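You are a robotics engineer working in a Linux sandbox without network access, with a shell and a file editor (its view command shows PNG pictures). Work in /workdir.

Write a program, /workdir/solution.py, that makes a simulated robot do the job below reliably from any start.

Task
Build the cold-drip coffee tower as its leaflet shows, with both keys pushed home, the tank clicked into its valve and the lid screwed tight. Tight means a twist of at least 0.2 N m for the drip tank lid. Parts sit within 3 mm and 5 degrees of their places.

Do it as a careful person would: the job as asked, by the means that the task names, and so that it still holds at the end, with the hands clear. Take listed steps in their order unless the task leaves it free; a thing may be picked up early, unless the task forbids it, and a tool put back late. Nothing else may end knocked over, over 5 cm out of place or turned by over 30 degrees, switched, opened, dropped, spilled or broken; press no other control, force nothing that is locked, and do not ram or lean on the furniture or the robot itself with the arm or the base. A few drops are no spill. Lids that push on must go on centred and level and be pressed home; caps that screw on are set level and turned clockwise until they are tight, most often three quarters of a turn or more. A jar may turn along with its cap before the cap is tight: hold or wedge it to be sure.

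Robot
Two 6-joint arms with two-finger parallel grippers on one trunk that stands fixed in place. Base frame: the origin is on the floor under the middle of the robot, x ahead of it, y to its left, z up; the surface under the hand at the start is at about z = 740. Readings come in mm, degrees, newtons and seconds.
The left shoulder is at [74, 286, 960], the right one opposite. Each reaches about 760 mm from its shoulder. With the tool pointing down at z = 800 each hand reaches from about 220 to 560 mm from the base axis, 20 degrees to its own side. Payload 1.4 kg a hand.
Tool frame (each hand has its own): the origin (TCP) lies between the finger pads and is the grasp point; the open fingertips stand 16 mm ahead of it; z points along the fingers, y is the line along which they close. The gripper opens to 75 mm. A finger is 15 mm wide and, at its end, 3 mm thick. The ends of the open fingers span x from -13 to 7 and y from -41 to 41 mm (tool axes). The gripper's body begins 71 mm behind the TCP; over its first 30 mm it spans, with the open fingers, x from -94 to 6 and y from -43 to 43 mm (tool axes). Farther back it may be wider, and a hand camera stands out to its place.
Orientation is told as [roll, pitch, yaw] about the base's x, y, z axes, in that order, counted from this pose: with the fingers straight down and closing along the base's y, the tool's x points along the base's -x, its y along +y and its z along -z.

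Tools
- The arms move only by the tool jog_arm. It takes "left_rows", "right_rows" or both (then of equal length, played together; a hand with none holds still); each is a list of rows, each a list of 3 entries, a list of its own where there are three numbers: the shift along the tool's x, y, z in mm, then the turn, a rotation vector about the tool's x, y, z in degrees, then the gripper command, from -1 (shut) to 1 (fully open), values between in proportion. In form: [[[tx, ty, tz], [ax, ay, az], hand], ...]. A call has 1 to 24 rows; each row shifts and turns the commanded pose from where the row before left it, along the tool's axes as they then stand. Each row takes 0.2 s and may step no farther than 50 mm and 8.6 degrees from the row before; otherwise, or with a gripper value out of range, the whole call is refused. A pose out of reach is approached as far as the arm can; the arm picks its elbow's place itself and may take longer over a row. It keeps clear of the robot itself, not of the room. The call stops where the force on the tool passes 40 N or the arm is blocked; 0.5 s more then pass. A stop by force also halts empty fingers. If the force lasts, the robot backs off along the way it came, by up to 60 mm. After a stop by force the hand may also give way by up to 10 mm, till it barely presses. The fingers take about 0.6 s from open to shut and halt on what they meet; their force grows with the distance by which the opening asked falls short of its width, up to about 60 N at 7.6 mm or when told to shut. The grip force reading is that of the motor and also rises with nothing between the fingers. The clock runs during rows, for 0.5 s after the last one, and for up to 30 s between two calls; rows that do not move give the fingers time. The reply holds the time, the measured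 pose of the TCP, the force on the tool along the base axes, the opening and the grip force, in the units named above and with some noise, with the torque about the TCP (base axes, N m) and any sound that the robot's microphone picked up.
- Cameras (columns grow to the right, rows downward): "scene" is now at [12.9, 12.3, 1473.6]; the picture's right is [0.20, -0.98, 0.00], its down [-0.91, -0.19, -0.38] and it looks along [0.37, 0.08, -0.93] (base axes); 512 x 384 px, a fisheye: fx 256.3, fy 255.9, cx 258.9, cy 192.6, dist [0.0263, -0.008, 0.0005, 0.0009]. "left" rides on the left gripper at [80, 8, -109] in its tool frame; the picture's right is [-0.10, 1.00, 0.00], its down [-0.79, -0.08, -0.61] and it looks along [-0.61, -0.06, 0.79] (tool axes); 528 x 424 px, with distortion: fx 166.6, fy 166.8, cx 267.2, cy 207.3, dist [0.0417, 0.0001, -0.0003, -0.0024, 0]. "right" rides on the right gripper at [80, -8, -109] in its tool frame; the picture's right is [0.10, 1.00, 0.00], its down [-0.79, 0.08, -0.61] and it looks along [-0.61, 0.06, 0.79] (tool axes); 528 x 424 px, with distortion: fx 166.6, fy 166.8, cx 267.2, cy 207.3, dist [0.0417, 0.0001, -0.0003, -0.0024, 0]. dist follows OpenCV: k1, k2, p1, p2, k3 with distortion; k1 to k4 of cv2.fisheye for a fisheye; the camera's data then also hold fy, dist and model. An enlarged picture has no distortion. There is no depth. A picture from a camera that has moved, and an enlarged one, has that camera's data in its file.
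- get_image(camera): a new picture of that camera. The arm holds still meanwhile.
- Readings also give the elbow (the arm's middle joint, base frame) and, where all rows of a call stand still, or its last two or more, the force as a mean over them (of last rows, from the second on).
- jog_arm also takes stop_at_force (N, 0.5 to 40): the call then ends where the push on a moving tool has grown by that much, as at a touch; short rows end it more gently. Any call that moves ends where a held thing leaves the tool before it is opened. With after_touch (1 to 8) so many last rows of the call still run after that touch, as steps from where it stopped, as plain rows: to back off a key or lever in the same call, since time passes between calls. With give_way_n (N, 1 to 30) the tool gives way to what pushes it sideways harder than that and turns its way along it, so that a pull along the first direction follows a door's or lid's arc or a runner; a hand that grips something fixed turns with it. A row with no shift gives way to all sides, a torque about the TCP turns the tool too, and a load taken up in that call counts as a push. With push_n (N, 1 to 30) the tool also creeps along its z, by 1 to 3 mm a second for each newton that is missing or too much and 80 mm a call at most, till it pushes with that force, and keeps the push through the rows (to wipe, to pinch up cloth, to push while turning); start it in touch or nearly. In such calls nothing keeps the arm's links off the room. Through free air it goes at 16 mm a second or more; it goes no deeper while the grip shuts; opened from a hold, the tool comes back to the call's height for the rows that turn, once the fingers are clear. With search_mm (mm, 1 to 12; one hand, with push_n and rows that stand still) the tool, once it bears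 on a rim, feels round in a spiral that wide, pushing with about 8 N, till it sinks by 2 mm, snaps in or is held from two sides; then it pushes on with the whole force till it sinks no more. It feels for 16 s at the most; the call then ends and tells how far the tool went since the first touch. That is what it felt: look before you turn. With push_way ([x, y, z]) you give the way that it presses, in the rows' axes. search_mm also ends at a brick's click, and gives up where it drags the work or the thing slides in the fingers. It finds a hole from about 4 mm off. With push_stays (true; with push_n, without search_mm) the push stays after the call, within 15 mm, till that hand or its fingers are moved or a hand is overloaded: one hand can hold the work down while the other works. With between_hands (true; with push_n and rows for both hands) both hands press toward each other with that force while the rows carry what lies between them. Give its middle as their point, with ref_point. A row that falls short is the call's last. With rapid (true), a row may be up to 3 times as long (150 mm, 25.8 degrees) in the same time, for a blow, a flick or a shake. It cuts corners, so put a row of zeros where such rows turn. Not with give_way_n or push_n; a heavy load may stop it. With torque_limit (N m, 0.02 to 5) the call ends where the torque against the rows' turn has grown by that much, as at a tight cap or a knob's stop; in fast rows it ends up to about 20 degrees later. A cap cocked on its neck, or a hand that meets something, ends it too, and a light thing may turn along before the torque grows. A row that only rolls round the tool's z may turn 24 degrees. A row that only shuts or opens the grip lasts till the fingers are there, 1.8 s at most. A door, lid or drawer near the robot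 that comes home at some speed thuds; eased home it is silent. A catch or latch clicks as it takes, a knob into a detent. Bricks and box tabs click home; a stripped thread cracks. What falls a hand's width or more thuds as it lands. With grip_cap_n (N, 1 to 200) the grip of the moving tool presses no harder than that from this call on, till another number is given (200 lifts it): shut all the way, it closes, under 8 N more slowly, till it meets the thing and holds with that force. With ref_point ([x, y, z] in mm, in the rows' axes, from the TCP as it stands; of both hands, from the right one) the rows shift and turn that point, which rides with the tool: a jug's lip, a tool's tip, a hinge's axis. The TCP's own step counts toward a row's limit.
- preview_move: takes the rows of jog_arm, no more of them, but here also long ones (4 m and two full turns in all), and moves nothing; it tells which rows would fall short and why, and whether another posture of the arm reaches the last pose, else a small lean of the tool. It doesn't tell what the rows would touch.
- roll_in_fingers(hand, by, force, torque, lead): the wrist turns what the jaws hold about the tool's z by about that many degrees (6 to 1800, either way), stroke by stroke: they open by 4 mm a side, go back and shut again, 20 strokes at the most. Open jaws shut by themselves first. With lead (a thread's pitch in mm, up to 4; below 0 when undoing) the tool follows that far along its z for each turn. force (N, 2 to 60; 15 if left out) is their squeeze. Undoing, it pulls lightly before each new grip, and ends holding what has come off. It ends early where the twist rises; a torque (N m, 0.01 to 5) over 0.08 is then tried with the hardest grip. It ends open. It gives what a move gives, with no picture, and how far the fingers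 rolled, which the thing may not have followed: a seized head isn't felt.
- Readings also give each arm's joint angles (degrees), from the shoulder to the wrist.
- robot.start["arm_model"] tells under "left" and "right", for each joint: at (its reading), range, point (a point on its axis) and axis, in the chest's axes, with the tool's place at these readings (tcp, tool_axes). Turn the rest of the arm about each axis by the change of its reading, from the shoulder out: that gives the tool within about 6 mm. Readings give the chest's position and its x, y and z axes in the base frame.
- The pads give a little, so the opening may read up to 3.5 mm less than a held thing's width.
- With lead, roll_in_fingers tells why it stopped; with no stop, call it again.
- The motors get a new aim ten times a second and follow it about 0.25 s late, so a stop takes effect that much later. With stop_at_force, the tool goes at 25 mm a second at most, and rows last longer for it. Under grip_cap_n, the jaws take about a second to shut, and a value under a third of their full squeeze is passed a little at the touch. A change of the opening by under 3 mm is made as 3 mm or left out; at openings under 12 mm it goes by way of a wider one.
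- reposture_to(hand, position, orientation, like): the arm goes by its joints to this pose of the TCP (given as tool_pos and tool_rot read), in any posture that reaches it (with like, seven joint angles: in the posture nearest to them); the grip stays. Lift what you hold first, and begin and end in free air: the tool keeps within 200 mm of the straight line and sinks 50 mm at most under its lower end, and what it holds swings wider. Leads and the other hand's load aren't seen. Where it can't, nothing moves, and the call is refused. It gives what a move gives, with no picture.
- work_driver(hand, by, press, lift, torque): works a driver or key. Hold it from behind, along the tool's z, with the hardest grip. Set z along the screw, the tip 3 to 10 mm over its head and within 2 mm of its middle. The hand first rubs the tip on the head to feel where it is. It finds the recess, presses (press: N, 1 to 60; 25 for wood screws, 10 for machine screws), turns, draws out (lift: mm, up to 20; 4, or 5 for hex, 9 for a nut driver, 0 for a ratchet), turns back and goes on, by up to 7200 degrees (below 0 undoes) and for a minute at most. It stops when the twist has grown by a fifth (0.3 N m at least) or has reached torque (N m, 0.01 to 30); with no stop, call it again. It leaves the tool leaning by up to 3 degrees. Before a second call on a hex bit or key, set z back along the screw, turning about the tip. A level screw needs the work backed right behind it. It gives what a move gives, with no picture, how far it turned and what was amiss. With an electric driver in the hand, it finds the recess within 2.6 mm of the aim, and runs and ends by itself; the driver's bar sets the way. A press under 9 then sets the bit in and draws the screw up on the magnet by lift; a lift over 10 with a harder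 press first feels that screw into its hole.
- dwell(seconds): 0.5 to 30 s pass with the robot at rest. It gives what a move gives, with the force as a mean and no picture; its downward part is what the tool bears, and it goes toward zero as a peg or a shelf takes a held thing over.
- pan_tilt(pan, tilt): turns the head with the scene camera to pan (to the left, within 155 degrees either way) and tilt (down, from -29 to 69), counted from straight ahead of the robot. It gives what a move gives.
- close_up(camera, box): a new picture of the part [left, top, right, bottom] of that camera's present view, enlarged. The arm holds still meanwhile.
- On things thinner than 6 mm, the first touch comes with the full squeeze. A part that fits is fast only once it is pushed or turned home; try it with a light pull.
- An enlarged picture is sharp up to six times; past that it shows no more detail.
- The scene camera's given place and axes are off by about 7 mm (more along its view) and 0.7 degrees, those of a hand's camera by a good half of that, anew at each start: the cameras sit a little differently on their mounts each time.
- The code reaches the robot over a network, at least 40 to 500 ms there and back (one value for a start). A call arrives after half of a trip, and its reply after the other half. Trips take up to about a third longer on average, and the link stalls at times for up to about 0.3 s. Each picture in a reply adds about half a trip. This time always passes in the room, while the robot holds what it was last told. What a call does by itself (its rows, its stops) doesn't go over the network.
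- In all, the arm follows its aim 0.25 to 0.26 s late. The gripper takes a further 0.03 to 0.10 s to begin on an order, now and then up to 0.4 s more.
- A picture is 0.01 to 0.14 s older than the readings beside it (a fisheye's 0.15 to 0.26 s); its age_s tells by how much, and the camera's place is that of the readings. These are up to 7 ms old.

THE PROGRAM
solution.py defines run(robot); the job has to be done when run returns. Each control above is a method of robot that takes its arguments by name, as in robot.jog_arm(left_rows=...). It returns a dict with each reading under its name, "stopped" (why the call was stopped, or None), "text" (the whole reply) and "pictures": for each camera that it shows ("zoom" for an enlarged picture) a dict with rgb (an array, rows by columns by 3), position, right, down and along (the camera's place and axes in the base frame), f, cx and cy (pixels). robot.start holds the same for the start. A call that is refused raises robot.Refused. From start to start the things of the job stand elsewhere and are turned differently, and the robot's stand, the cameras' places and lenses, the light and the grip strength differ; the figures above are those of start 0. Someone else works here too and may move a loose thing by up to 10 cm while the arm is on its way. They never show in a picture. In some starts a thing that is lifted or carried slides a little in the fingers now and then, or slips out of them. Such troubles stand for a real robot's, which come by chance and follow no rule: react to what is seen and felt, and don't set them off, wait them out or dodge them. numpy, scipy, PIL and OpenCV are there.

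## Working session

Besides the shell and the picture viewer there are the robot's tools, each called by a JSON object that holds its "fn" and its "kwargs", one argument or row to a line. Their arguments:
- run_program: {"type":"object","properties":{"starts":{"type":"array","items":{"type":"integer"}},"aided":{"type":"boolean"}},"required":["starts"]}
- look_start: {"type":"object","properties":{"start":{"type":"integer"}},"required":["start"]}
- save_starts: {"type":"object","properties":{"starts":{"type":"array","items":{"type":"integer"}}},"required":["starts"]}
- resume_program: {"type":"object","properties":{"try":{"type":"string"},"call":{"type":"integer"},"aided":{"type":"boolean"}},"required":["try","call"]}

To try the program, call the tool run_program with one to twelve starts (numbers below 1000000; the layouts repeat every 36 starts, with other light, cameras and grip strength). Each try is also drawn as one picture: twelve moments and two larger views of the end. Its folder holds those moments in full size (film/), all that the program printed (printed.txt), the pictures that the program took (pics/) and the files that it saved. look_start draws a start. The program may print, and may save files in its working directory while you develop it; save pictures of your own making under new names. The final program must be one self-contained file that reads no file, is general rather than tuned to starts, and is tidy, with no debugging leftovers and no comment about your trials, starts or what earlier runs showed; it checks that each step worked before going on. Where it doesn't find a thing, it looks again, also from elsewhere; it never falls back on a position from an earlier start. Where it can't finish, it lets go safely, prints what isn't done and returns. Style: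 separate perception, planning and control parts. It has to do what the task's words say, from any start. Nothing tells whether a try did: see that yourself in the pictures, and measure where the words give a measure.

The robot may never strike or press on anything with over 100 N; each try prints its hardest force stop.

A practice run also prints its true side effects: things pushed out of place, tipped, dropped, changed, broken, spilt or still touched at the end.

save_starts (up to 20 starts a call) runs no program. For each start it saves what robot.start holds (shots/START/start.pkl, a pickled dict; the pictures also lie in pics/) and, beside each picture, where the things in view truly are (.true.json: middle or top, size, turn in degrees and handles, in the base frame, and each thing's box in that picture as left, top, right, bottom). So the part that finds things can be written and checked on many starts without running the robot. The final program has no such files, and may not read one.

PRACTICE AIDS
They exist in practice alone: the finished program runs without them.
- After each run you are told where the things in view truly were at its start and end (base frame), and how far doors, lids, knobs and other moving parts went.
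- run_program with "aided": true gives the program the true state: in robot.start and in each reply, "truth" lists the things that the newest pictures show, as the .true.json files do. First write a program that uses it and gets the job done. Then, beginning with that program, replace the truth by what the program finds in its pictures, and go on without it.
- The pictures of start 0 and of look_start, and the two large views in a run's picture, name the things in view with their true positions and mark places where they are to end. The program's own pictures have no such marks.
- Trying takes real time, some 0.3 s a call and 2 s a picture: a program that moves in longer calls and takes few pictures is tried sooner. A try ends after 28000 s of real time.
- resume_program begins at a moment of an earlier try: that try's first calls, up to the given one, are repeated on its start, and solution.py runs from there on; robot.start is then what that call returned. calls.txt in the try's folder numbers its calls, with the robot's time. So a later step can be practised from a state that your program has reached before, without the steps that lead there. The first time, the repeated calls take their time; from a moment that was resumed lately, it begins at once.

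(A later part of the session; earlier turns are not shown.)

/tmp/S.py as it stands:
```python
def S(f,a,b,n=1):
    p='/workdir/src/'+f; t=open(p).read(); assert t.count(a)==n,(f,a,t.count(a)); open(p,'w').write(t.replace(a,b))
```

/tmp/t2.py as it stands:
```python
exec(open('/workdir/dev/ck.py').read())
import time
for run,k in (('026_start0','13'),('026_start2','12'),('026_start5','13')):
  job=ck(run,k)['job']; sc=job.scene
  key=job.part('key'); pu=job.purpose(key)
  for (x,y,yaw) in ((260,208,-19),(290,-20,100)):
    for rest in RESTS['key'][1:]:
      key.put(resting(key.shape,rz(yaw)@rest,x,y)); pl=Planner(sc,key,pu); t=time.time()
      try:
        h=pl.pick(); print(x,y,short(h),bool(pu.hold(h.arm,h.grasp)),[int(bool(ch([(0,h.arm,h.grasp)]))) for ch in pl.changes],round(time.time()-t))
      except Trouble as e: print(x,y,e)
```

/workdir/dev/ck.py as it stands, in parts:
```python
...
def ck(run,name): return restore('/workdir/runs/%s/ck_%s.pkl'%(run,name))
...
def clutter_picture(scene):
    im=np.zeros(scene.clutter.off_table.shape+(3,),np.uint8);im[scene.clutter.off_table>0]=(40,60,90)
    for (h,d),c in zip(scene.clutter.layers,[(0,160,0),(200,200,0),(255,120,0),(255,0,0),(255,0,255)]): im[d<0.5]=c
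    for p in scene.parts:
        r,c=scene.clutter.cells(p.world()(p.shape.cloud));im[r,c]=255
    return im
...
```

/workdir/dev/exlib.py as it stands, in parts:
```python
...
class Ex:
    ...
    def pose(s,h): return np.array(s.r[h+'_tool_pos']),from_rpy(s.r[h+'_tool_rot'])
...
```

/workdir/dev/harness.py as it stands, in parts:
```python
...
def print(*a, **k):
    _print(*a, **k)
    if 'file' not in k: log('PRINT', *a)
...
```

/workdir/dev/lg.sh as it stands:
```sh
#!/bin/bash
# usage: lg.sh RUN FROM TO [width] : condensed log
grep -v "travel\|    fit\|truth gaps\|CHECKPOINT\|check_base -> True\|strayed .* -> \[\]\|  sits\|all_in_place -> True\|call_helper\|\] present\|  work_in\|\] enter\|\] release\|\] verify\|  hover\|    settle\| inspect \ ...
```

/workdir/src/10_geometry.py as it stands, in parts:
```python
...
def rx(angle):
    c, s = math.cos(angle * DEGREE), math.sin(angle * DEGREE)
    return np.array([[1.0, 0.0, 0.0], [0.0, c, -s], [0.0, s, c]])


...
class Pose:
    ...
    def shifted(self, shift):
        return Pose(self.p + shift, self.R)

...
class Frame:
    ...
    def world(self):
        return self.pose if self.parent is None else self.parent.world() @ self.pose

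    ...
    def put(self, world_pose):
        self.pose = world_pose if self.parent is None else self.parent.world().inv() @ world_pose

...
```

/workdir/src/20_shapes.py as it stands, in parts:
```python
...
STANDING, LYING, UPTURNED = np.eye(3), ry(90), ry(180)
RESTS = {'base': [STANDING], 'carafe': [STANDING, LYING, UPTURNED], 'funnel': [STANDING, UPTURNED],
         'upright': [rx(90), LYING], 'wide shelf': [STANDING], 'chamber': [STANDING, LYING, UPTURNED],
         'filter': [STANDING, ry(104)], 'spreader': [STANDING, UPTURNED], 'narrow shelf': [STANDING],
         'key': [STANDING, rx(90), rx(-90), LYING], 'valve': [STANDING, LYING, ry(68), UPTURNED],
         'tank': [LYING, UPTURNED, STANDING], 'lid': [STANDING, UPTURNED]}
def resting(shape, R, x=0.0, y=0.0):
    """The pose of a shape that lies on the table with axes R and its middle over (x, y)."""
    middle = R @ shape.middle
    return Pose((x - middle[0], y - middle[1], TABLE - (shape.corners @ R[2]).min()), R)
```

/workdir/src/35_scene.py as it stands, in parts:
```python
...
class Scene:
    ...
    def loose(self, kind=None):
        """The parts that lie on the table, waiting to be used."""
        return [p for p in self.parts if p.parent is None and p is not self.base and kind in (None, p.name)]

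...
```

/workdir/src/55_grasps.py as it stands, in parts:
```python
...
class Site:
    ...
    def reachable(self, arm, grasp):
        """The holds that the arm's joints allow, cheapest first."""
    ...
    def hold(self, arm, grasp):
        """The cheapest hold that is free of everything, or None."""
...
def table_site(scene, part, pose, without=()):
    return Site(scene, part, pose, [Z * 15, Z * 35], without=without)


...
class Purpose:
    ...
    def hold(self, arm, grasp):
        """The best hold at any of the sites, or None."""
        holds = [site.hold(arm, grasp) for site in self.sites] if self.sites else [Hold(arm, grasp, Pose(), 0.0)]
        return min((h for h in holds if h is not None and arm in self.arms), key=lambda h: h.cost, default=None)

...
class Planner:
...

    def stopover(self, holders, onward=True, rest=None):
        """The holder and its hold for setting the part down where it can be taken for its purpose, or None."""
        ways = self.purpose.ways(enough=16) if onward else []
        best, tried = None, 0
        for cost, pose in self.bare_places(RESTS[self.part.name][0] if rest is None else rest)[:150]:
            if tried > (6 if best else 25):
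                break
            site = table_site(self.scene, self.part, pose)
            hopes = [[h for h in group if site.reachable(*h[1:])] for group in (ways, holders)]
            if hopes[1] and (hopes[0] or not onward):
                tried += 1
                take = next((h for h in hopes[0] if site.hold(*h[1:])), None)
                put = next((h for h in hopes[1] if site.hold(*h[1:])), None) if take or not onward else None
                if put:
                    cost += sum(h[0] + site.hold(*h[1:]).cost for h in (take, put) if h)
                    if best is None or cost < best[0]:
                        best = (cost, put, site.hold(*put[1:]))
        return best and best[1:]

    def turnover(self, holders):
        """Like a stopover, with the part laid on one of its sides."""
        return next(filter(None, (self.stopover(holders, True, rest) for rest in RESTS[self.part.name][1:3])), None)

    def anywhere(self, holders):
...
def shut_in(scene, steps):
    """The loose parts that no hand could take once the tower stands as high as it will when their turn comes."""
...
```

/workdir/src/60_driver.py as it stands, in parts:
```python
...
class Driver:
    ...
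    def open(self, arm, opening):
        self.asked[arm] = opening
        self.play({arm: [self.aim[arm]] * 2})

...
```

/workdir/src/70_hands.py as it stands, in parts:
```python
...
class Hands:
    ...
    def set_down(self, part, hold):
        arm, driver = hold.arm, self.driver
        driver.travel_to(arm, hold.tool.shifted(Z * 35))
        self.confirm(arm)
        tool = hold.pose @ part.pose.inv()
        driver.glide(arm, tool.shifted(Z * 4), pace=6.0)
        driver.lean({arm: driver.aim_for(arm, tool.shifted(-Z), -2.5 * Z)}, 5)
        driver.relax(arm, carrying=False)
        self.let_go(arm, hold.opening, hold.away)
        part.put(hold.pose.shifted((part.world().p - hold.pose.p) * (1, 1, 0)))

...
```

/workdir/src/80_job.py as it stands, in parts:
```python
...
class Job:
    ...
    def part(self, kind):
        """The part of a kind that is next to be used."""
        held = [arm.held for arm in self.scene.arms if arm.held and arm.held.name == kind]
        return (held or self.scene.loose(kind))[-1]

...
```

```bash
cd /workdir; sed -n '/^class Hold/,/^def /p' src/55_grasps.py | head -16; cat > /tmp/e.py <<'E'
exec(open('/tmp/S.py').read())
S('55_grasps.py',"def stopover(self, holders, onward=True, rest=None):","def stopover(self, holders, onward=True, rest=None, tilt=None):")
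S('55_grasps.py',"""            site = table_site(self.scene, self.part, pose)
            hopes = [[h for h in group if site.reachable(*h[1:])] for group in (ways, holders)]
""","""            site = drop = table_site(self.scene, self.part, pose)
            if tilt is not None:
                middle = pose(self.part.shape.middle)
                drop = table_site(self.scene, self.part, resting(self.part.shape, pose.R @ tilt, *middle[:2]))
            hopes = [[h for h in group if at.reachable(*h[1:])] for at, group in ((site, ways), (drop, holders))]
""")
S('55_grasps.py',"""                put = next((h for h in hopes[1] if site.hold(*h[1:])), None) if take or not onward else None
                if put:
                    cost += sum(h[0] + site.hold(*h[1:]).cost for h in (take, put) if h)
                    if best is None or cost < best[0]:
                        best = (cost, put, site.hold(*put[1:]))
""","""                put = next((h for h in hopes[1] if drop.hold(*h[1:])), None) if take or not onward else None
                if put:
                    cost += sum(h[0] + at.hold(*h[1:]).cost for at, h in ((site, take), (drop, put)) if h)
                    if best is None or cost < best[0]:
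                        best = (cost, put, drop.hold(*put[1:]))
                        best[2].rest = best[2].pose if tilt is None else pose
""")
S('55_grasps.py',"""        \"\"\"Like a stopover, with the part laid on one of its sides.\"\"\"
        return next(filter(None, (self.stopover(holders, True, rest) for rest in RESTS[self.part.name][1:3])), None)
""","""        \"\"\"Like a stopover, with the part let go aslant so that it rights itself, or else laid on one of its sides.\"\"\"
        ways = [(STANDING, turn(angle)) for turn in (rx, ry) for angle in (20, -20)] + [(rx(90), None), (rx(-90), None)]
        return next(filter(None, (self.stopover(holders, True, *way) for way in ways)), None)
""")
S('70_hands.py',"part.put(hold.pose.shifted((part.world().p - hold.pose.p) * (1, 1, 0)))","part.put(hold.rest.shifted((part.world().p - hold.pose.p) * (1, 1, 0)))")
E
python3 /tmp/e.py; OMP_NUM_THREADS=1 timeout 280 python3 /tmp/t2.py | cut -c1-100 | awk '{print $(NF-4),$(NF-3),$(NF-2),$(NF-1),$NF}' | tr '\n' ';'; sed -n '/def sight(/,/def check_grip/p' src/47_eyes.py; sed -n '/def look_for_lost/,/^    def [a-z_]*(/p' src/47_eyes.py | head -32
```

```text
class Hold:
    """An arm holding a part at some pose; away is the direction in which the open hand comes and goes."""

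    def __init__(self, arm, grasp, pose, cost):
        self.arm, self.grasp, self.pose, self.cost = arm, grasp, pose, cost
        self.tool = pose @ grasp.pose
        self.away, self.opening, self.seat = -self.tool.R[:, 2], grasp.opening(20), None


def tight_cost(gap):
False [0, 0, 1] 1;False [0, 0, 0] 5;False [0, 0, 0] 4;False [0, 0, 1] 4;False [0, 0, 0] 5;False [0, 0, 0] 5;True [0, 0, 1] 3;True [0, 0, 1] 3;False [0, 1, 0] 4;False [0, 0, 1] 4;key is out of reach;False [0, 0, 1] 3;True [0, 0, 1] 2;False [0, 0, 1] 4;False [0, 0, 1] 3;False [0, 1, 0] 3;False [0, 0, 1] 4;False [0, 0, 1] 3;    def sight(self, arm, part):
        """Fixes a loose part in relation to a hand that hovers before it; says whether it was there."""
        reach = min(part.shape.radius, 90) + 22
        view = self.zoom(arm, part.world()(part.shape.middle), reach)
        if view is None:
            return False
        unsure = 4.0 if part.name in ('tank', 'chamber') else 0.5
        support = self.refit([view], part, spread(4, 4, unsure, unsure, unsure, 4), [arm], 0.4)
        arm.trim()
        return support >= 0.4

    def check_grip(self, arm, loosely=1.0):
    def look_for_lost(self, table_map):
        scene = self.scene
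        for part in list(scene.lost):
            known = [body for body in scene.bodies() if not set(body.chain()) & set(scene.lost)]
            taken = np.any([table_map.silhouette(body) for body in known if part.shape.glass or not body.shape.glass], axis=0)
            worth, pose = table_map.find(part.name, RESTS[part.name], taken, known)
            if worth > 0.35:
                part.put(pose)
                scene.lost.remove(part)

    def lay_down(self, part, height):
```

{"fn": "run_program", "kwargs": {
  "starts": [20,21,22,23,24,25,26,27]
}}

```text
start 20: the program ran to its end; ended at 962 s after 584 calls; force stops 0; side effects: none; picture: runs/027_start20/film.png
truly, at the start (base frame, mm): coffee tower base middle [430.0, -75.0, 752.0], turned -90.0 degrees; stepped upright middle [432.0, 108.0, 754.0], turned -86.0 degrees; tusk key middle [563.0, -215.0, 751.0], turned 82.0 degrees; stepped upright middle [425.0, 196.0, 754.0], turned -86.0 degrees; tusk key middle [315.0, -65.0, 751.0], turned 64.0 degrees; wide shelf middle [404.0, 286.0, 753.0], turned 4.0 degrees; narrow shelf middle [629.0, -6.0, 745.0], turned 18.0 degrees; coffee carafe middle [598.0, -111.0, 776.0], turned 68.0 degrees; carafe funnel middle [288.0, -430.0, 749.0], turned -101.0 degrees; grounds chamber middle [416.0, -426.0, 780.0], turned 70.0 degrees; mesh filter middle [245.0, -141.0, 777.0], turned -170.0 degrees; drip spreader middle [296.0, -242.0, 748.0], turned 140.0 degrees; drip tank middle [441.0, -275.0, 769.0], turned -69.0 degrees; drip tank lid middle [347.0, -526.0, 747.0], turned -47.0 degrees; orange napkin middle [420.0, 594.0, 758.0], its own corners [[366.0, 616.0, 741.0], [412.0, 502.0, 742.0], [424.0, 633.0, 774.0], [430.0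, 719.0, 741.0]], 20% lying open; batten rest middle [408.0, 200.0, 744.0], turned -86.0 degrees
truly, at the end (base frame, mm): coffee tower base middle [430.0, -75.0, 752.0], turned -90.0 degrees; stepped upright middle [430.0, -17.0, 883.0], turned -180.0 degrees; tusk key middle [563.0, -215.0, 751.0], turned 82.0 degrees; stepped upright middle [430.0, -133.0, 883.0], turned -180.0 degrees; tusk key middle [315.0, -65.0, 751.0], turned 64.0 degrees; wide shelf middle [429.0, -75.0, 872.0], turned 90.0 degrees; narrow shelf middle [429.0, -75.0, 992.0], turned 90.0 degrees; coffee carafe middle [429.0, -75.0, 792.0], turned 82.0 degrees; carafe funnel middle [428.0, -75.0, 829.0], turned 3.0 degrees; grounds chamber middle [430.0, -75.0, 897.0], turned 114.0 degrees; mesh filter middle [431.0, -74.0, 918.0], turned -93.0 degrees; drip spreader middle [429.0, -74.0, 938.0], turned 87.0 degrees; drip valve middle [623.0, -506.0, 762.0], turned 71.0 degrees; drip tank middle [441.0, -275.0, 769.0], turned -69.0 degrees; drip tank lid middle [347.0, -526.0, 747.0], turned -47.0 degrees; biscuit railing middle [285.0, -670.0, 764.0], turned -90.0 degrees
seating the carafe: the carafe is not where it was
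seating the key: the key is not where it was
seating the key: the key is out of reach
seating the key: the key is out of reach
seating the key: the key is out of reach
seating the key: the key is out of reach
seating the key: the key is out of reach
Not done: seating the key; seating the key; seating the valve; screwing the lid on; seating the tank; clearing the hands.
end at step 12, t 943 real 991

start 21: the program ran to its end; ended at 1559 s after 902 calls; force stops 0; side effects: none; picture: runs/027_start21/film.png
truly, at the start (base frame, mm): coffee tower base middle [486.0, 198.0, 752.0], turned -90.0 degrees; stepped upright middle [491.0, 363.0, 754.0], turned -92.0 degrees; tusk key middle [346.0, 124.0, 751.0], turned 63.0 degrees; stepped upright middle [495.0, 451.0, 754.0], turned -92.0 degrees; tusk key middle [326.0, -69.0, 751.0], turned 29.0 degrees; wide shelf middle [485.0, 543.0, 753.0], turned -2.0 degrees; narrow shelf middle [677.0, 225.0, 745.0], turned -137.0 degrees; coffee carafe middle [334.0, 269.0, 776.0], turned 87.0 degrees; carafe funnel middle [331.0, 3.0, 749.0], turned -126.0 degrees; grounds chamber middle [476.0, -288.0, 780.0], turned 126.0 degrees; mesh filter middle [300.0, -129.0, 777.0], turned -172.0 degrees; drip spreader middle [389.0, -177.0, 748.0], turned 173.0 degrees; drip valve middle [610.0, -314.0, 762.0], turned -137.0 degrees; drip tank middle [562.0, 23.0, 769.0], turned 8.0 degrees; drip tank lid middle [475.0, -87.0, 747.0], turned 101.0 degrees; draining block middle [590.0, -155.0, 749.0], turned -90.0 degrees
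truly, at the end (base frame, mm): coffee tower base middle [486.0, 198.0, 752.0], turned -90.0 degrees; stepped upright middle [486.0, 140.0, 883.0], turned 180.0 degrees; tusk key middle [486.0, 140.0, 1008.0], turned -90.0 degrees; stepped upright middle [486.0, 256.0, 883.0], turned 180.0 degrees; tusk key middle [486.0, 257.0, 1008.0], turned 90.0 degrees; wide shelf middle [486.0, 198.0, 872.0], turned -90.0 degrees; narrow shelf middle [485.0, 197.0, 992.0], turned -90.0 degrees; coffee carafe middle [485.0, 198.0, 792.0], turned 86.0 degrees; carafe funnel middle [484.0, 199.0, 829.0], turned -97.0 degrees; grounds chamber middle [485.0, 198.0, 897.0], turned -160.0 degrees; mesh filter middle [485.0, 199.0, 918.0], turned -112.0 degrees; drip spreader middle [485.0, 199.0, 938.0], turned -142.0 degrees; drip valve middle [485.0, 197.0, 993.0], turned -81.0 degrees; drip tank middle [485.0, 197.0, 1049.0], turned -157.0 degrees; drip tank lid middle [485.0, 197.0, 1095.0], turned -60.0 degrees; iced biscuit door middle [335.0, -620.0, 779.0], turned -90.0 degrees
fetching what the tower would shut in: the fingers missed the narrow shelf
end at step 17, t 1559 real 1558

start 22: the program ran to its end; ended at 1013 s after 573 calls; force stops 0; side effects: none; picture: runs/027_start22/film.png
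truly, at the start (base frame, mm): coffee tower base middle [487.0, 1.0, 752.0], turned 80.0 degrees; stepped upright middle [582.0, 170.0, 754.0], turned -90.0 degrees; tusk key middle [613.0, -181.0, 751.0], turned -107.0 degrees; stepped upright middle [582.0, 258.0, 754.0], turned -90.0 degrees; tusk key middle [375.0, -201.0, 751.0], turned -31.0 degrees; wide shelf middle [567.0, 350.0, 753.0], turned 0.0 degrees; narrow shelf middle [668.0, -25.0, 745.0], turned -114.0 degrees; coffee carafe middle [483.0, -447.0, 776.0], turned -15.0 degrees; carafe funnel middle [368.0, 76.0, 749.0], turned 179.0 degrees; grounds chamber middle [373.0, -448.0, 780.0], turned -114.0 degrees; mesh filter middle [560.0, -315.0, 777.0], turned -151.0 degrees; drip spreader middle [439.0, -326.0, 748.0], turned 62.0 degrees; drip valve middle [349.0, -326.0, 762.0], turned -109.0 degrees; drip tank middle [611.0, -498.0, 769.0], turned 112.0 degrees; drip tank lid middle [468.0, -189.0, 747.0], turned -96.0 degrees; orange napkin middle [520.0, 644.0, 758.0], its own corners [[466.0, 666.0, 741.0], [512.0, 552.0, 742.0], [524.0, 683.0, 774.0], [530.0, 769.0, 741.0]], 20% lying open
truly, at the end (base frame, mm): coffee tower base middle [487.0, 1.0, 752.0], turned 80.0 degrees; stepped upright middle [497.0, 58.0, 883.0], turned 170.0 degrees; tusk key middle [487.0, -100.0, 760.0], turned 86.0 degrees; stepped upright middle [476.0, -57.0, 883.0], turned 170.0 degrees; tusk key middle [375.0, -201.0, 751.0], turned -31.0 degrees; wide shelf middle [486.0, 0.0, 872.0], turned -100.0 degrees; narrow shelf middle [487.0, 0.0, 992.0], turned -100.0 degrees; coffee carafe middle [486.0, 0.0, 792.0], turned 49.0 degrees; carafe funnel middle [485.0, 0.0, 829.0], turned 169.0 degrees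; grounds chamber middle [487.0, 1.0, 897.0], turned -64.0 degrees; mesh filter middle [487.0, 1.0, 918.0], turned -146.0 degrees; drip spreader middle [487.0, 0.0, 938.0], turned 53.0 degrees; drip valve middle [349.0, -326.0, 762.0], turned -109.0 degrees; drip tank middle [611.0, -498.0, 769.0], turned 112.0 degrees; drip tank lid middle [468.0, -189.0, 747.0], turned -96.0 degrees; biscuit railing middle [385.0, -620.0, 764.0], turned -90.0 degrees
seating the key: the key is not home
seating the key: the key is out of reach
seating the key: the key is out of reach
seating the key: the key is out of reach
seating the key: the key is out of reach
seating the key: the key is out of reach
Not done: seating the key; seating the key; seating the valve; screwing the lid on; seating the tank; clearing the hands.
end at step 12, t 983 real 981

start 23: the program ran to its end; ended at 1817 s after 868 calls; force stops 0; side effects: none; picture: runs/027_start23/film.png
truly, at the start (base frame, mm): coffee tower base middle [447.0, 117.0, 752.0], turned -89.0 degrees; stepped upright middle [494.0, 308.0, 754.0], turned -86.0 degrees; tusk key middle [288.0, 37.0, 751.0], turned 13.0 degrees; stepped upright middle [488.0, 396.0, 754.0], turned -86.0 degrees; tusk key middle [410.0, -90.0, 751.0], turned -40.0 degrees; wide shelf middle [468.0, 487.0, 753.0], turned 4.0 degrees; narrow shelf middle [640.0, 192.0, 745.0], turned -159.0 degrees; coffee carafe middle [642.0, 75.0, 776.0], turned -79.0 degrees; carafe funnel middle [284.0, -95.0, 749.0], turned 20.0 degrees; grounds chamber middle [543.0, -359.0, 780.0], turned 73.0 degrees; mesh filter middle [288.0, -245.0, 777.0], turned 174.0 degrees; drip spreader middle [437.0, -176.0, 748.0], turned -57.0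 degrees; drip valve middle [609.0, -235.0, 762.0], turned -93.0 degrees; drip tank middle [500.0, -63.0, 769.0], turned 141.0 degrees; drip tank lid middle [432.0, -285.0, 747.0], turned 27.0 degrees; draining block middle [540.0, -205.0, 749.0], turned -90.0 degrees
truly, at the end (base frame, mm): coffee tower base middle [447.0, 117.0, 752.0], turned -89.0 degrees; stepped upright middle [448.0, 59.0, 883.0], turned -179.0 degrees; tusk key middle [446.0, 174.0, 1008.0], turned 91.0 degrees; stepped upright middle [446.0, 175.0, 883.0], turned -179.0 degrees; tusk key middle [448.0, 59.0, 1008.0], turned -90.0 degrees; wide shelf middle [448.0, 117.0, 872.0], turned -89.0 degrees; narrow shelf middle [447.0, 116.0, 992.0], turned -89.0 degrees; coffee carafe middle [447.0, 117.0, 792.0], turned -93.0 degrees; carafe funnel middle [447.0, 117.0, 829.0], turned 65.0 degrees; grounds chamber middle [447.0, 117.0, 897.0], turned 89.0 degrees; mesh filter middle [447.0, 118.0, 918.0], turned -137.0 degrees; drip spreader middle [447.0, 117.0, 938.0], turned -10.0 degrees; drip valve middle [447.0, 116.0, 993.0], turned -61.0 degrees; drip tank middle [447.0, 116.0, 1049.0], turned -164.0 degrees; drip tank lid middle [447.0, 116.0, 1095.0], turned -129.0 degrees; biscuit railing middle [285.0, -570.0, 764.0], turned -90.0 degrees
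seating the narrow shelf: there is no free way for the right arm
seating the narrow shelf: there is no free way for the right arm
seating the narrow shelf: there is no free way for the right arm
end at step 17, t 1817 real 1784

start 24: the program ran to its end; ended at 1614 s after 956 calls; force stops 0; side effects: none; picture: runs/027_start24/film.png
truly, at the start (base frame, mm): coffee tower base middle [518.0, 73.0, 752.0], turned -85.0 degrees; stepped upright middle [485.0, 275.0, 754.0], turned -88.0 degrees; tusk key middle [385.0, 81.0, 751.0], turned -36.0 degrees; stepped upright middle [482.0, 363.0, 754.0], turned -88.0 degrees; tusk key middle [359.0, -45.0, 751.0], turned -113.0 degrees; wide shelf middle [464.0, 455.0, 753.0], turned 2.0 degrees; narrow shelf middle [710.0, 131.0, 745.0], turned 0.0 degrees; coffee carafe middle [670.0, -25.0, 776.0], turned 14.0 degrees; carafe funnel middle [504.0, -81.0, 749.0], turned -115.0 degrees; grounds chamber middle [415.0, -213.0, 780.0], turned 86.0 degrees; mesh filter middle [516.0, -180.0, 777.0], turned 53.0 degrees; drip spreader middle [433.0, -390.0, 748.0], turned -35.0 degrees; drip valve middle [678.0, -394.0, 762.0], turned 89.0 degrees; drip tank middle [576.0, -319.0, 769.0], turned 102.0 degrees; drip tank lid middle [525.0, -268.0, 747.0], turned -97.0 degrees; biscuit railing middle [385.0, -520.0, 764.0], turned -90.0 degrees
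truly, at the end (base frame, mm): coffee tower base middle [518.0, 73.0, 752.0], turned -85.0 degrees; stepped upright middle [513.0, 131.0, 883.0], turned -175.0 degrees; tusk key middle [523.0, 14.0, 1008.0], turned -85.0 degrees; stepped upright middle [523.0, 15.0, 883.0], turned -175.0 degrees; tusk key middle [514.0, 130.0, 1008.0], turned 95.0 degrees; wide shelf middle [518.0, 73.0, 872.0], turned -85.0 degrees; narrow shelf middle [518.0, 73.0, 992.0], turned 95.0 degrees; coffee carafe middle [518.0, 74.0, 792.0], turned 2.0 degrees; carafe funnel middle [517.0, 74.0, 829.0], turned -97.0 degrees; grounds chamber middle [517.0, 73.0, 897.0], turned 135.0 degrees; mesh filter middle [518.0, 72.0, 918.0], turned 84.0 degrees; drip spreader middle [519.0, 73.0, 938.0], turned -15.0 degrees; drip valve middle [518.0, 74.0, 993.0], turned 124.0 degrees; drip tank middle [518.0, 74.0, 1049.0], turned -163.0 degrees; drip tank lid middle [518.0, 74.0, 1095.0], turned -109.0 degrees; biscuit railing middle [385.0, -520.0, 764.0], turned -90.0 degrees
seating the carafe: the carafe is not where it was
seating the upright: the left arm was stopped on its way
seating the wide shelf: the left arm was stopped on its way
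end at step 17, t 1614 real 1632

start 25: the program ran to its end; ended at 347 s after 197 calls; force stops 0; side effects: none; picture: runs/027_start25/film.png
truly, at the start (base frame, mm): coffee tower base middle [347.0, -9.0, 752.0], turned -95.0 degrees; stepped upright middle [343.0, 172.0, 754.0], turned -91.0 degrees; tusk key middle [496.0, -120.0, 751.0], turned 116.0 degrees; stepped upright middle [344.0, 260.0, 754.0], turned -91.0 degrees; tusk key middle [232.0, 27.0, 751.0], turned -3.0 degrees; wide shelf middle [331.0, 352.0, 753.0], turned -1.0 degrees; narrow shelf middle [536.0, 24.0, 745.0], turned 155.0 degrees; coffee carafe middle [385.0, -180.0, 776.0], turned -76.0 degrees; carafe funnel middle [364.0, -265.0, 749.0], turned -120.0 degrees; grounds chamber middle [480.0, -508.0, 780.0], turned -150.0 degrees; mesh filter middle [567.0, -278.0, 777.0], turned -176.0 degrees; drip spreader middle [337.0, -460.0, 748.0], turned 92.0 degrees; drip valve middle [283.0, -149.0, 762.0], turned -176.0 degrees; drip tank middle [561.0, -405.0, 769.0], turned -20.0 degrees; drip tank lid middle [224.0, -421.0, 747.0], turned 88.0 degrees; draining block middle [490.0, -355.0, 749.0], turned -90.0 degrees
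truly, at the end (base frame, mm): coffee tower base middle [347.0, -9.0, 752.0], turned -95.0 degrees; stepped upright middle [343.0, 172.0, 754.0], turned -91.0 degrees; tusk key middle [496.0, -120.0, 751.0], turned 116.0 degrees; stepped upright middle [344.0, 260.0, 754.0], turned -91.0 degrees; tusk key middle [232.0, 27.0, 751.0], turned -3.0 degrees; wide shelf middle [331.0, 352.0, 753.0], turned -1.0 degrees; narrow shelf middle [536.0, 24.0, 745.0], turned 155.0 degrees; coffee carafe middle [347.0, -10.0, 792.0], turned -51.0 degrees; carafe funnel middle [347.0, -10.0, 829.0], turned -80.0 degrees; grounds chamber middle [480.0, -508.0, 780.0], turned -150.0 degrees; mesh filter middle [567.0, -278.0, 777.0], turned -176.0 degrees; drip spreader middle [337.0, -460.0, 748.0], turned 92.0 degrees; drip valve middle [283.0, -149.0, 762.0], turned -176.0 degrees; drip tank middle [561.0, -405.0, 769.0], turned -20.0 degrees; drip tank lid middle [224.0, -421.0, 747.0], turned 88.0 degrees; biscuit railing middle [235.0, -620.0, 764.0], turned -90.0 degrees
fetching what the tower would shut in: the tank is out of reach
fetching what the tower would shut in: the tank is out of reach
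fetching what the tower would shut in: the tank is out of reach
fetching what the tower would shut in: the tank is out of reach
fetching what the tower would shut in: the tank is out of reach
fetching what the tower would shut in: the tank is out of reach
Not done: fetching what the tower would shut in; seating the upright; seating the upright; seating the wide shelf; seating the chamber; seating the filter; seating the spreader; seating the narrow shelf; seating the key; seating the key; seating the valve; screwing the lid on; seating the tank; clearing the hands.
end at step 4, t 284 real 386

start 26: the program ran to its end; ended at 1613 s after 875 calls; force stops 0; side effects: none; picture: runs/027_start26/film.png
truly, at the start (base frame, mm): coffee tower base middle [455.0, 42.0, 752.0], turned 174.0 degrees; stepped upright middle [476.0, 183.0, 754.0], turned -92.0 degrees; tusk key middle [352.0, -114.0, 751.0], turned 105.0 degrees; stepped upright middle [480.0, 271.0, 754.0], turned -92.0 degrees; tusk key middle [443.0, -139.0, 751.0], turned 176.0 degrees; wide shelf middle [469.0, 363.0, 753.0], turned -2.0 degrees; narrow shelf middle [681.0, 138.0, 745.0], turned -80.0 degrees; coffee carafe middle [665.0, -139.0, 776.0], turned -159.0 degrees; carafe funnel middle [430.0, -276.0, 749.0], turned -13.0 degrees; grounds chamber middle [523.0, -228.0, 780.0], turned 82.0 degrees; mesh filter middle [633.0, -6.0, 777.0], turned -21.0 degrees; drip spreader middle [561.0, -87.0, 748.0], turned -66.0 degrees; drip valve middle [718.0, -222.0, 762.0], turned -20.0 degrees; drip tank middle [546.0, -450.0, 769.0], turned -163.0 degrees; drip tank lid middle [333.0, -239.0, 747.0], turned 148.0 degrees; biscuit railing middle [385.0, -570.0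, 764.0], turned -90.0 degrees
truly, at the end (base frame, mm): coffee tower base middle [455.0, 42.0, 752.0], turned 174.0 degrees; stepped upright middle [513.0, 36.0, 883.0], turned -96.0 degrees; tusk key middle [397.0, 48.0, 1008.0], turned 174.0 degrees; stepped upright middle [397.0, 48.0, 883.0], turned -96.0 degrees; tusk key middle [513.0, 35.0, 1008.0], turned -6.0 degrees; wide shelf middle [455.0, 42.0, 872.0], turned 174.0 degrees; narrow shelf middle [455.0, 41.0, 992.0], turned 174.0 degrees; carafe funnel middle [454.0, 41.0, 829.0], turned 24.0 degrees; grounds chamber middle [455.0, 41.0, 897.0], turned 151.0 degrees; mesh filter middle [454.0, 40.0, 918.0], turned 17.0 degrees; drip spreader middle [455.0, 41.0, 938.0], turned -13.0 degrees; drip valve middle [455.0, 41.0, 993.0], turned 17.0 degrees; drip tank middle [455.0, 41.0, 1049.0], turned -80.0 degrees; drip tank lid middle [455.0, 41.0, 1095.0], turned -82.0 degrees; biscuit railing middle [385.0, -570.0, 764.0], turned -90.0 degrees; biscuit railing middle [385.0, -670.0, 764.0], turned -90.0 degrees
screwing the lid on: a pose is out of reach
end at step 17, t 1613 real 1652

start 27: the program ran to its end; ended at 323 s after 203 calls; force stops 0; side effects: none; picture: runs/027_start27/film.png
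truly, at the start (base frame, mm): coffee tower base middle [500.0, 104.0, 752.0], turned -85.0 degrees; stepped upright middle [582.0, 279.0, 754.0], turned -92.0 degrees; tusk key middle [426.0, -341.0, 751.0], turned 167.0 degrees; stepped upright middle [584.0, 367.0, 754.0], turned -92.0 degrees; tusk key middle [370.0, 133.0, 751.0], turned -95.0 degrees; wide shelf middle [573.0, 459.0, 753.0], turned -2.0 degrees; narrow shelf middle [643.0, 113.0, 745.0], turned -86.0 degrees; coffee carafe middle [666.0, -36.0, 776.0], turned 52.0 degrees; carafe funnel middle [380.0, -172.0, 749.0], turned -150.0 degrees; grounds chamber middle [691.0, -411.0, 780.0], turned 157.0 degrees; mesh filter middle [715.0, -142.0, 777.0], turned -82.0 degrees; drip spreader middle [538.0, -265.0, 748.0], turned 50.0 degrees; drip valve middle [433.0, -275.0, 762.0], turned 65.0 degrees; drip tank middle [572.0, -390.0, 769.0], turned 179.0 degrees; drip tank lid middle [484.0, -85.0, 747.0], turned -50.0 degrees; biscuit railing middle [385.0, -520.0, 764.0], turned -90.0 degrees
truly, at the end (base frame, mm): coffee tower base middle [500.0, 104.0, 752.0], turned -85.0 degrees; stepped upright middle [582.0, 279.0, 754.0], turned -92.0 degrees; tusk key middle [426.0, -341.0, 751.0], turned 167.0 degrees; stepped upright middle [584.0, 367.0, 754.0], turned -92.0 degrees; tusk key middle [370.0, 133.0, 751.0], turned -95.0 degrees; wide shelf middle [573.0, 459.0, 753.0], turned -2.0 degrees; narrow shelf middle [643.0, 113.0, 745.0], turned -86.0 degrees; coffee carafe middle [499.0, 103.0, 792.0], turned 72.0 degrees; carafe funnel middle [498.0, 103.0, 829.0], turned -115.0 degrees; grounds chamber middle [691.0, -411.0, 780.0], turned 157.0 degrees; mesh filter middle [715.0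, -142.0, 777.0], turned -82.0 degrees; drip spreader middle [538.0, -265.0, 748.0], turned 50.0 degrees; drip valve middle [433.0, -275.0, 762.0], turned 65.0 degrees; drip tank middle [572.0, -390.0, 769.0], turned 179.0 degrees; drip tank lid middle [484.0, -85.0, 747.0], turned -50.0 degrees; biscuit railing middle [385.0, -520.0, 764.0], turned -90.0 degrees
fetching what the tower would shut in: the filter is out of reach
fetching what the tower would shut in: the filter is out of reach
fetching what the tower would shut in: the filter is out of reach
fetching what the tower would shut in: the filter is out of reach
fetching what the tower would shut in: the filter is out of reach
fetching what the tower would shut in: the filter is out of reach
Not done: fetching what the tower would shut in; seating the upright; seating the upright; seating the wide shelf; seating the chamber; seating the filter; seating the spreader; seating the narrow shelf; seating the key; seating the key; seating the valve; screwing the lid on; seating the tank; clearing the hands.
end at step 4, t 284 real 354
```

```bash
cd /workdir; awk 'NR%5==0' /tmp/mem.txt | tr '\n' ';'; echo; echo S20; dev/lg.sh 027_start20 12 13 130 | head -12; echo S22; dev/lg.sh 027_start22 12 13 150 | grep -v "check_grip\|sight\|close_in\|stopover" | head -24;  cat > /tmp/t4.py <<'E'
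exec(open('/workdir/dev/ck.py').read())
ims=[]
for run,k,kind in (('027_start25','04','tank'),('027_start27','04','filter'),('027_start20','12','key')):
    job=ck(run,k)['job']; sc=job.scene
    print(run,[(p.name,p.world()(p.shape.middle).round()) for p in (shut_in(sc,job.seats) if k=='04' else sc.loose('key'))])
    im=clutter_picture(sc); ims.append(cv2.resize(im,(int(im.shape[1]*290/im.shape[0]),290)))
cv2.imwrite('/tmp/m.png',np.hstack(ims)[...,::-1])
E
OMP_NUM_THREADS=1 timeout 200 python3 /tmp/t4.py; sed -n '/^def shut_in/,/^def /p' src/55_grasps.py | head -16
```

```text
10:51 260 1.91;10:56 1100 0.92;11:00 1102 0.73;11:05 1628 1.16;11:09 1911 0.33;11:14 1966 0.16;11:19 3619 0.01;
S20
[511] ===== 12 seating the key
[519] pick -> Hold(left t52 w16@[16.8 0. 20.7] c0.5 o36) 
[522] sight left key -> False 
[522] pick key Hold(left t52 w16@[16.8 0. 20.7] c0.5 o36) TROUBLE the key is not where it was
[522] fetch key Purpose TROUBLE the key is not where it was
[522] PRINT seating the key: the key is not where it was
[533] look_for_lost TableMap 
[533] review 
[536] pick TROUBLE the key is out of reach
[536] fetch key Purpose TROUBLE the key is out of reach
[536] PRINT seating the key: the key is out of reach
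[545] look_for_lost TableMap 
S22
[457] ===== 12 seating the key
[463] pick -> Hold(right t52 w16@[16.8 0. 20.7] c1.1 o36) 
[473] shut right 40 -> 15.3 33.4
[475] pick key Hold(right t52 w16@[16.8 0. 20.7] c1.1 o36) openings 75.0 15.3
[475] fetch key Purpose -> Hold(right t51 w16@[22.2 -1. 15.3] c3.8 o28) openings 75.0 15.3
[479] watch_with left -> True off 36.3 aside [0. 2.4 -12.2] turn [-0.1 -0.5 0.1] F [0.2 -0.5 -0.2]
[482] gauge 28 -> [0.57,0.88] off 38.8 aside [0. 2.1 -11.6] turn [-0.4 0.9 0. ] F [0.2 -0.5 -0.2]
[486] gauge 28 -> [0.47,0.88] off 29.3 aside [0. 2.2 -4.1] turn [0.3 -3.7 -0. ] F [-0.1 -0. 0.9]
[491] settle right P[456.5 -116.2 1014.9] [-20.3 -0.4 42. ] 0.70 [0.2 1. 0. ] -> 0.23 
[495] advance 12 1.00 -> True off 9.0 aside [0. 0.3 -2. ] turn [-0.2 -0.7 0.4] F [-0.5 1.7 -1.1]
[498] SOUND heard: thud
[499] let_go right 28.50 [-0.1 -0.8 0.6] base openings 75.0 28.3
[502] inspect -> 0.40 off 13.3 aside [0. 2.7 -8.9] turn [1.8 -0.6 0. ] F [0.6 0.2 -0.9]
[508] settle left P[458.2 -72.8 1021.8] [0. 0. 10.] -> 0.75 
[509] shut left 45 -> 11.3 41.4
[511] squeeze_home Seat TROUBLE the key is not home
[511] PRINT seating the key: the key is not home
[522] strayed [TableMap] -> [key] 
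[522] look_for_lost TableMap 
[522] review 
[525] pick TROUBLE the key is out of reach
[525] fetch key Purpose TROUBLE the key is out of reach
[525] PRINT seating the key: the key is out of reach
[534] look_for_lost TableMap 
027_start25 [('tank', array([ 564., -401.,  769.]))]
027_start27 [('filter', array([ 733., -143.,  755.])), ('narrow shelf', array([648., 115., 745.]))]
027_start20 [('key', array([321., -67., 751.])), ('key', array([456.,  77., 751.]))]
def shut_in(scene, steps):
    """The loose parts that no hand could take once the tower stands as high as it will when their turn comes."""
    loose, found = {part: part.pose for part in scene.loose()}, []
    waiting = list(loose)
    for seats in steps:
        parts = [part for part in waiting if part.name == seats[0].kind]
        for part in parts + [part for part in waiting if part.name == 'lid' and seats[0].kind == 'tank']:
            if not Purpose([], scene.arms, GRASPS[part.name]).ways(table_site(scene, part, part.pose)):
                found.append(part)
        for part, seat in zip(parts, [seat for seat in seats if seat.part is None]):
            part.pose = scene.base.world() @ seat.pose
    for part, pose in loose.items():
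        part.pose = pose
    return found
```

View /tmp/m.png

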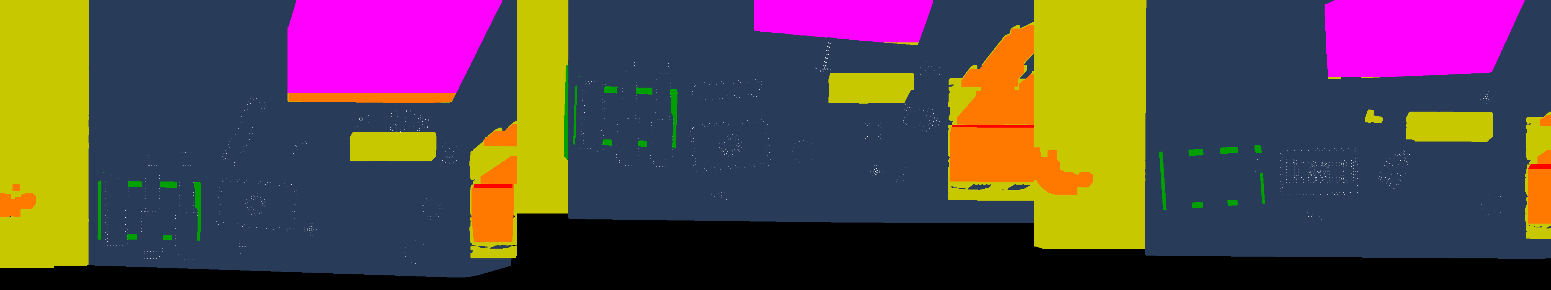

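```bash
cd /workdir; sed -n '/    def discover/,/    def look_for_lost/p' src/47_eyes.py | grep -v '^\s*$'; sed -n '/    def refit/,/^    def [a-z_]*(s/p' src/47_eyes.py | grep -v '^\s*$' | head -16; sed -n '/    def find(/,/^class Clutter/p' src/45_find.py | grep -v '^\s*$'; python3 - <<'E'
import cv2,glob,numpy as np
fs=[sorted(glob.glob('runs/027_start22/fits/%s*'%k))[-1] for k in ('0475','0482','0486')]
ims=[cv2.imread(f) for f in fs]
ims=[ims[0],ims[1][:,:1040],ims[2][:,:1040]]
M=np.hstack(ims); cv2.imwrite('/tmp/m.png',cv2.resize(M,(1700,int(M.shape[0]*1700/M.shape[1]))))
E
```

```text
    def discover(self):
        """Finds the parts on the table, and notes those as lost that don't show; says whether the wooden ones did."""
        scene, table_map = self.scene, self.map_table()
        taken, parts, lost = np.zeros_like(table_map.covered), [], []
        for kind in self.FINDING_ORDER:
            worth, pose = table_map.find(kind, RESTS[kind][:1], taken, parts)
            if worth >= 0.3:
                parts.append(Frame(pose, shape=SHAPES[kind], name=kind))
                taken |= table_map.silhouette(parts[-1])
            elif COLOURS[kind] == 'wood':
                return False
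            else:
                lost.append(Frame(Pose(), shape=SHAPES[kind], name=kind))
        scene.parts, scene.lost, scene.base = parts + lost, lost, parts[0]
        for part in parts:
            self.lay_down(part, 8.0 if part.name in RACKED else 0.0)
        self.level_head()
        table_map = TableMap(table_map.views)
        for part in parts[1:]:
            self.refit([table_map], part, spread(5, 5, 0.5, 0.3, 0.3, 2))
        scene.clutter = Clutter(table_map, parts)
        return True
    def strayed(self, views):
        """The loose parts that these pictures don't show where they were."""
        def gone(part):
            start, ground = part.pose, self.ground(part)
            fit = Fit(views, [part], {ground: spread(1.5, 1.5, 0, 0, 0, 1)}, self.scene.bodies()).refine((3, 2))
            part.parent, part.pose = None, start
            return fit.seen([part]) > 0.25 * len(part.shape.samples) and fit.support([part]) < 0.4
        return [part for part in self.scene.loose() if gone(part)]
    def all_in_place(self):
        """Whether a glance over the table shows everything where it was."""
        views = [self.zoom(None, np.array([450.0, y, 750.0]), 290) for y in (260, -260)]
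        return self.check_base() and not self.scene.lost and not self.strayed([view for view in views if view])
    def review(self):
        """Finds the parts anew that have been moved or dropped; those that it can't find stay lost."""
        scene, table_map = self.scene, self.map_table()
        for part in [scene.base] * (not self.check_base()) + self.strayed([table_map]):
            scene.lose(part)
        self.look_for_lost(table_map)
        if not scene.lost:
            scene.clutter = Clutter(table_map, scene.bodies())
    def look_for_lost(self, table_map):
    def refit(self, views, part, freedom, wobbling=(), least=0.0):
        """Fits a part that isn't held to pictures, keeps the result if it is borne out, and tells how well it is."""
        parent, ground = part.parent, self.ground(part)
        bodies = self.scene.carried(part)
        fit = Fit(views, bodies, {ground: freedom, **{arm.tool: self.WOBBLE for arm in wobbling}}, self.scene.bodies())
        support = fit.best_of(4, bodies).support(bodies)
        if support < least:
            fit.undo()
        part.attach(parent)
        return support
    def sight_base(self, arm):
    def find(self, kind, rests, taken, blockers=(), near=None):
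        """The best match for a part as (worth, pose), or (0, None)."""
        best = (0.0, None)
        for rest in rests:
            for pose in self.scan(kind, rest, taken, near)[:10 if kind == 'key' else 5]:
                ground = Frame(Pose(pose(SHAPES[kind].middle)))
                body = Frame(ground.pose.inv() @ pose, ground, SHAPES[kind])
                fit = Fit([self], [body], {ground: spread(3, 3, 4, 1, 1, 5)}, blockers).search(300).refine((3, 2, 2))
                inside, mask = self.silhouette(body), self.masks[COLOURS[kind]] & ~taken
                rim = grown(inside, 17) & ~grown(inside, 5)
                share, spill = (mask[part].sum() / (part.sum() + 1) for part in (inside, rim))
                worth = fit.support([body]) * min(1.0, share / 0.6) * (1 - spill * (0.25 if body.shape.glass else 1))
                best = max(best, (worth, body.world()), key=lambda b: b[0])
        return best
def outlines(mask):
    return cv2.findContours(np.uint8(mask), cv2.RETR_EXTERNAL, cv2.CHAIN_APPROX_SIMPLE)[0]
def grown(mask, size):
    return cv2.dilate(np.uint8(mask), np.ones((size, size))) > 0
def closed(mask, size):
    return ~grown(~grown(mask, size), size)
def opened(mask, size):
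    return ~closed(~mask, size)
class Clutter:Traceback (most recent call last):
  File "<stdin>", line 5, in <module>
    return _nx.concatenate(arrs, 1, dtype=dtype, casting=casting)
           ~~~~~~~~~~~~~~~^^^^^^^^^^^^^^^^^^^^^^^^^^^^^^^^^^^^^^^
ValueError: all the input array dimensions except for the concatenation axis must match exactly, but along dimension 0, the array at index 0 has size 425 and the array at index 1 has size 512
```

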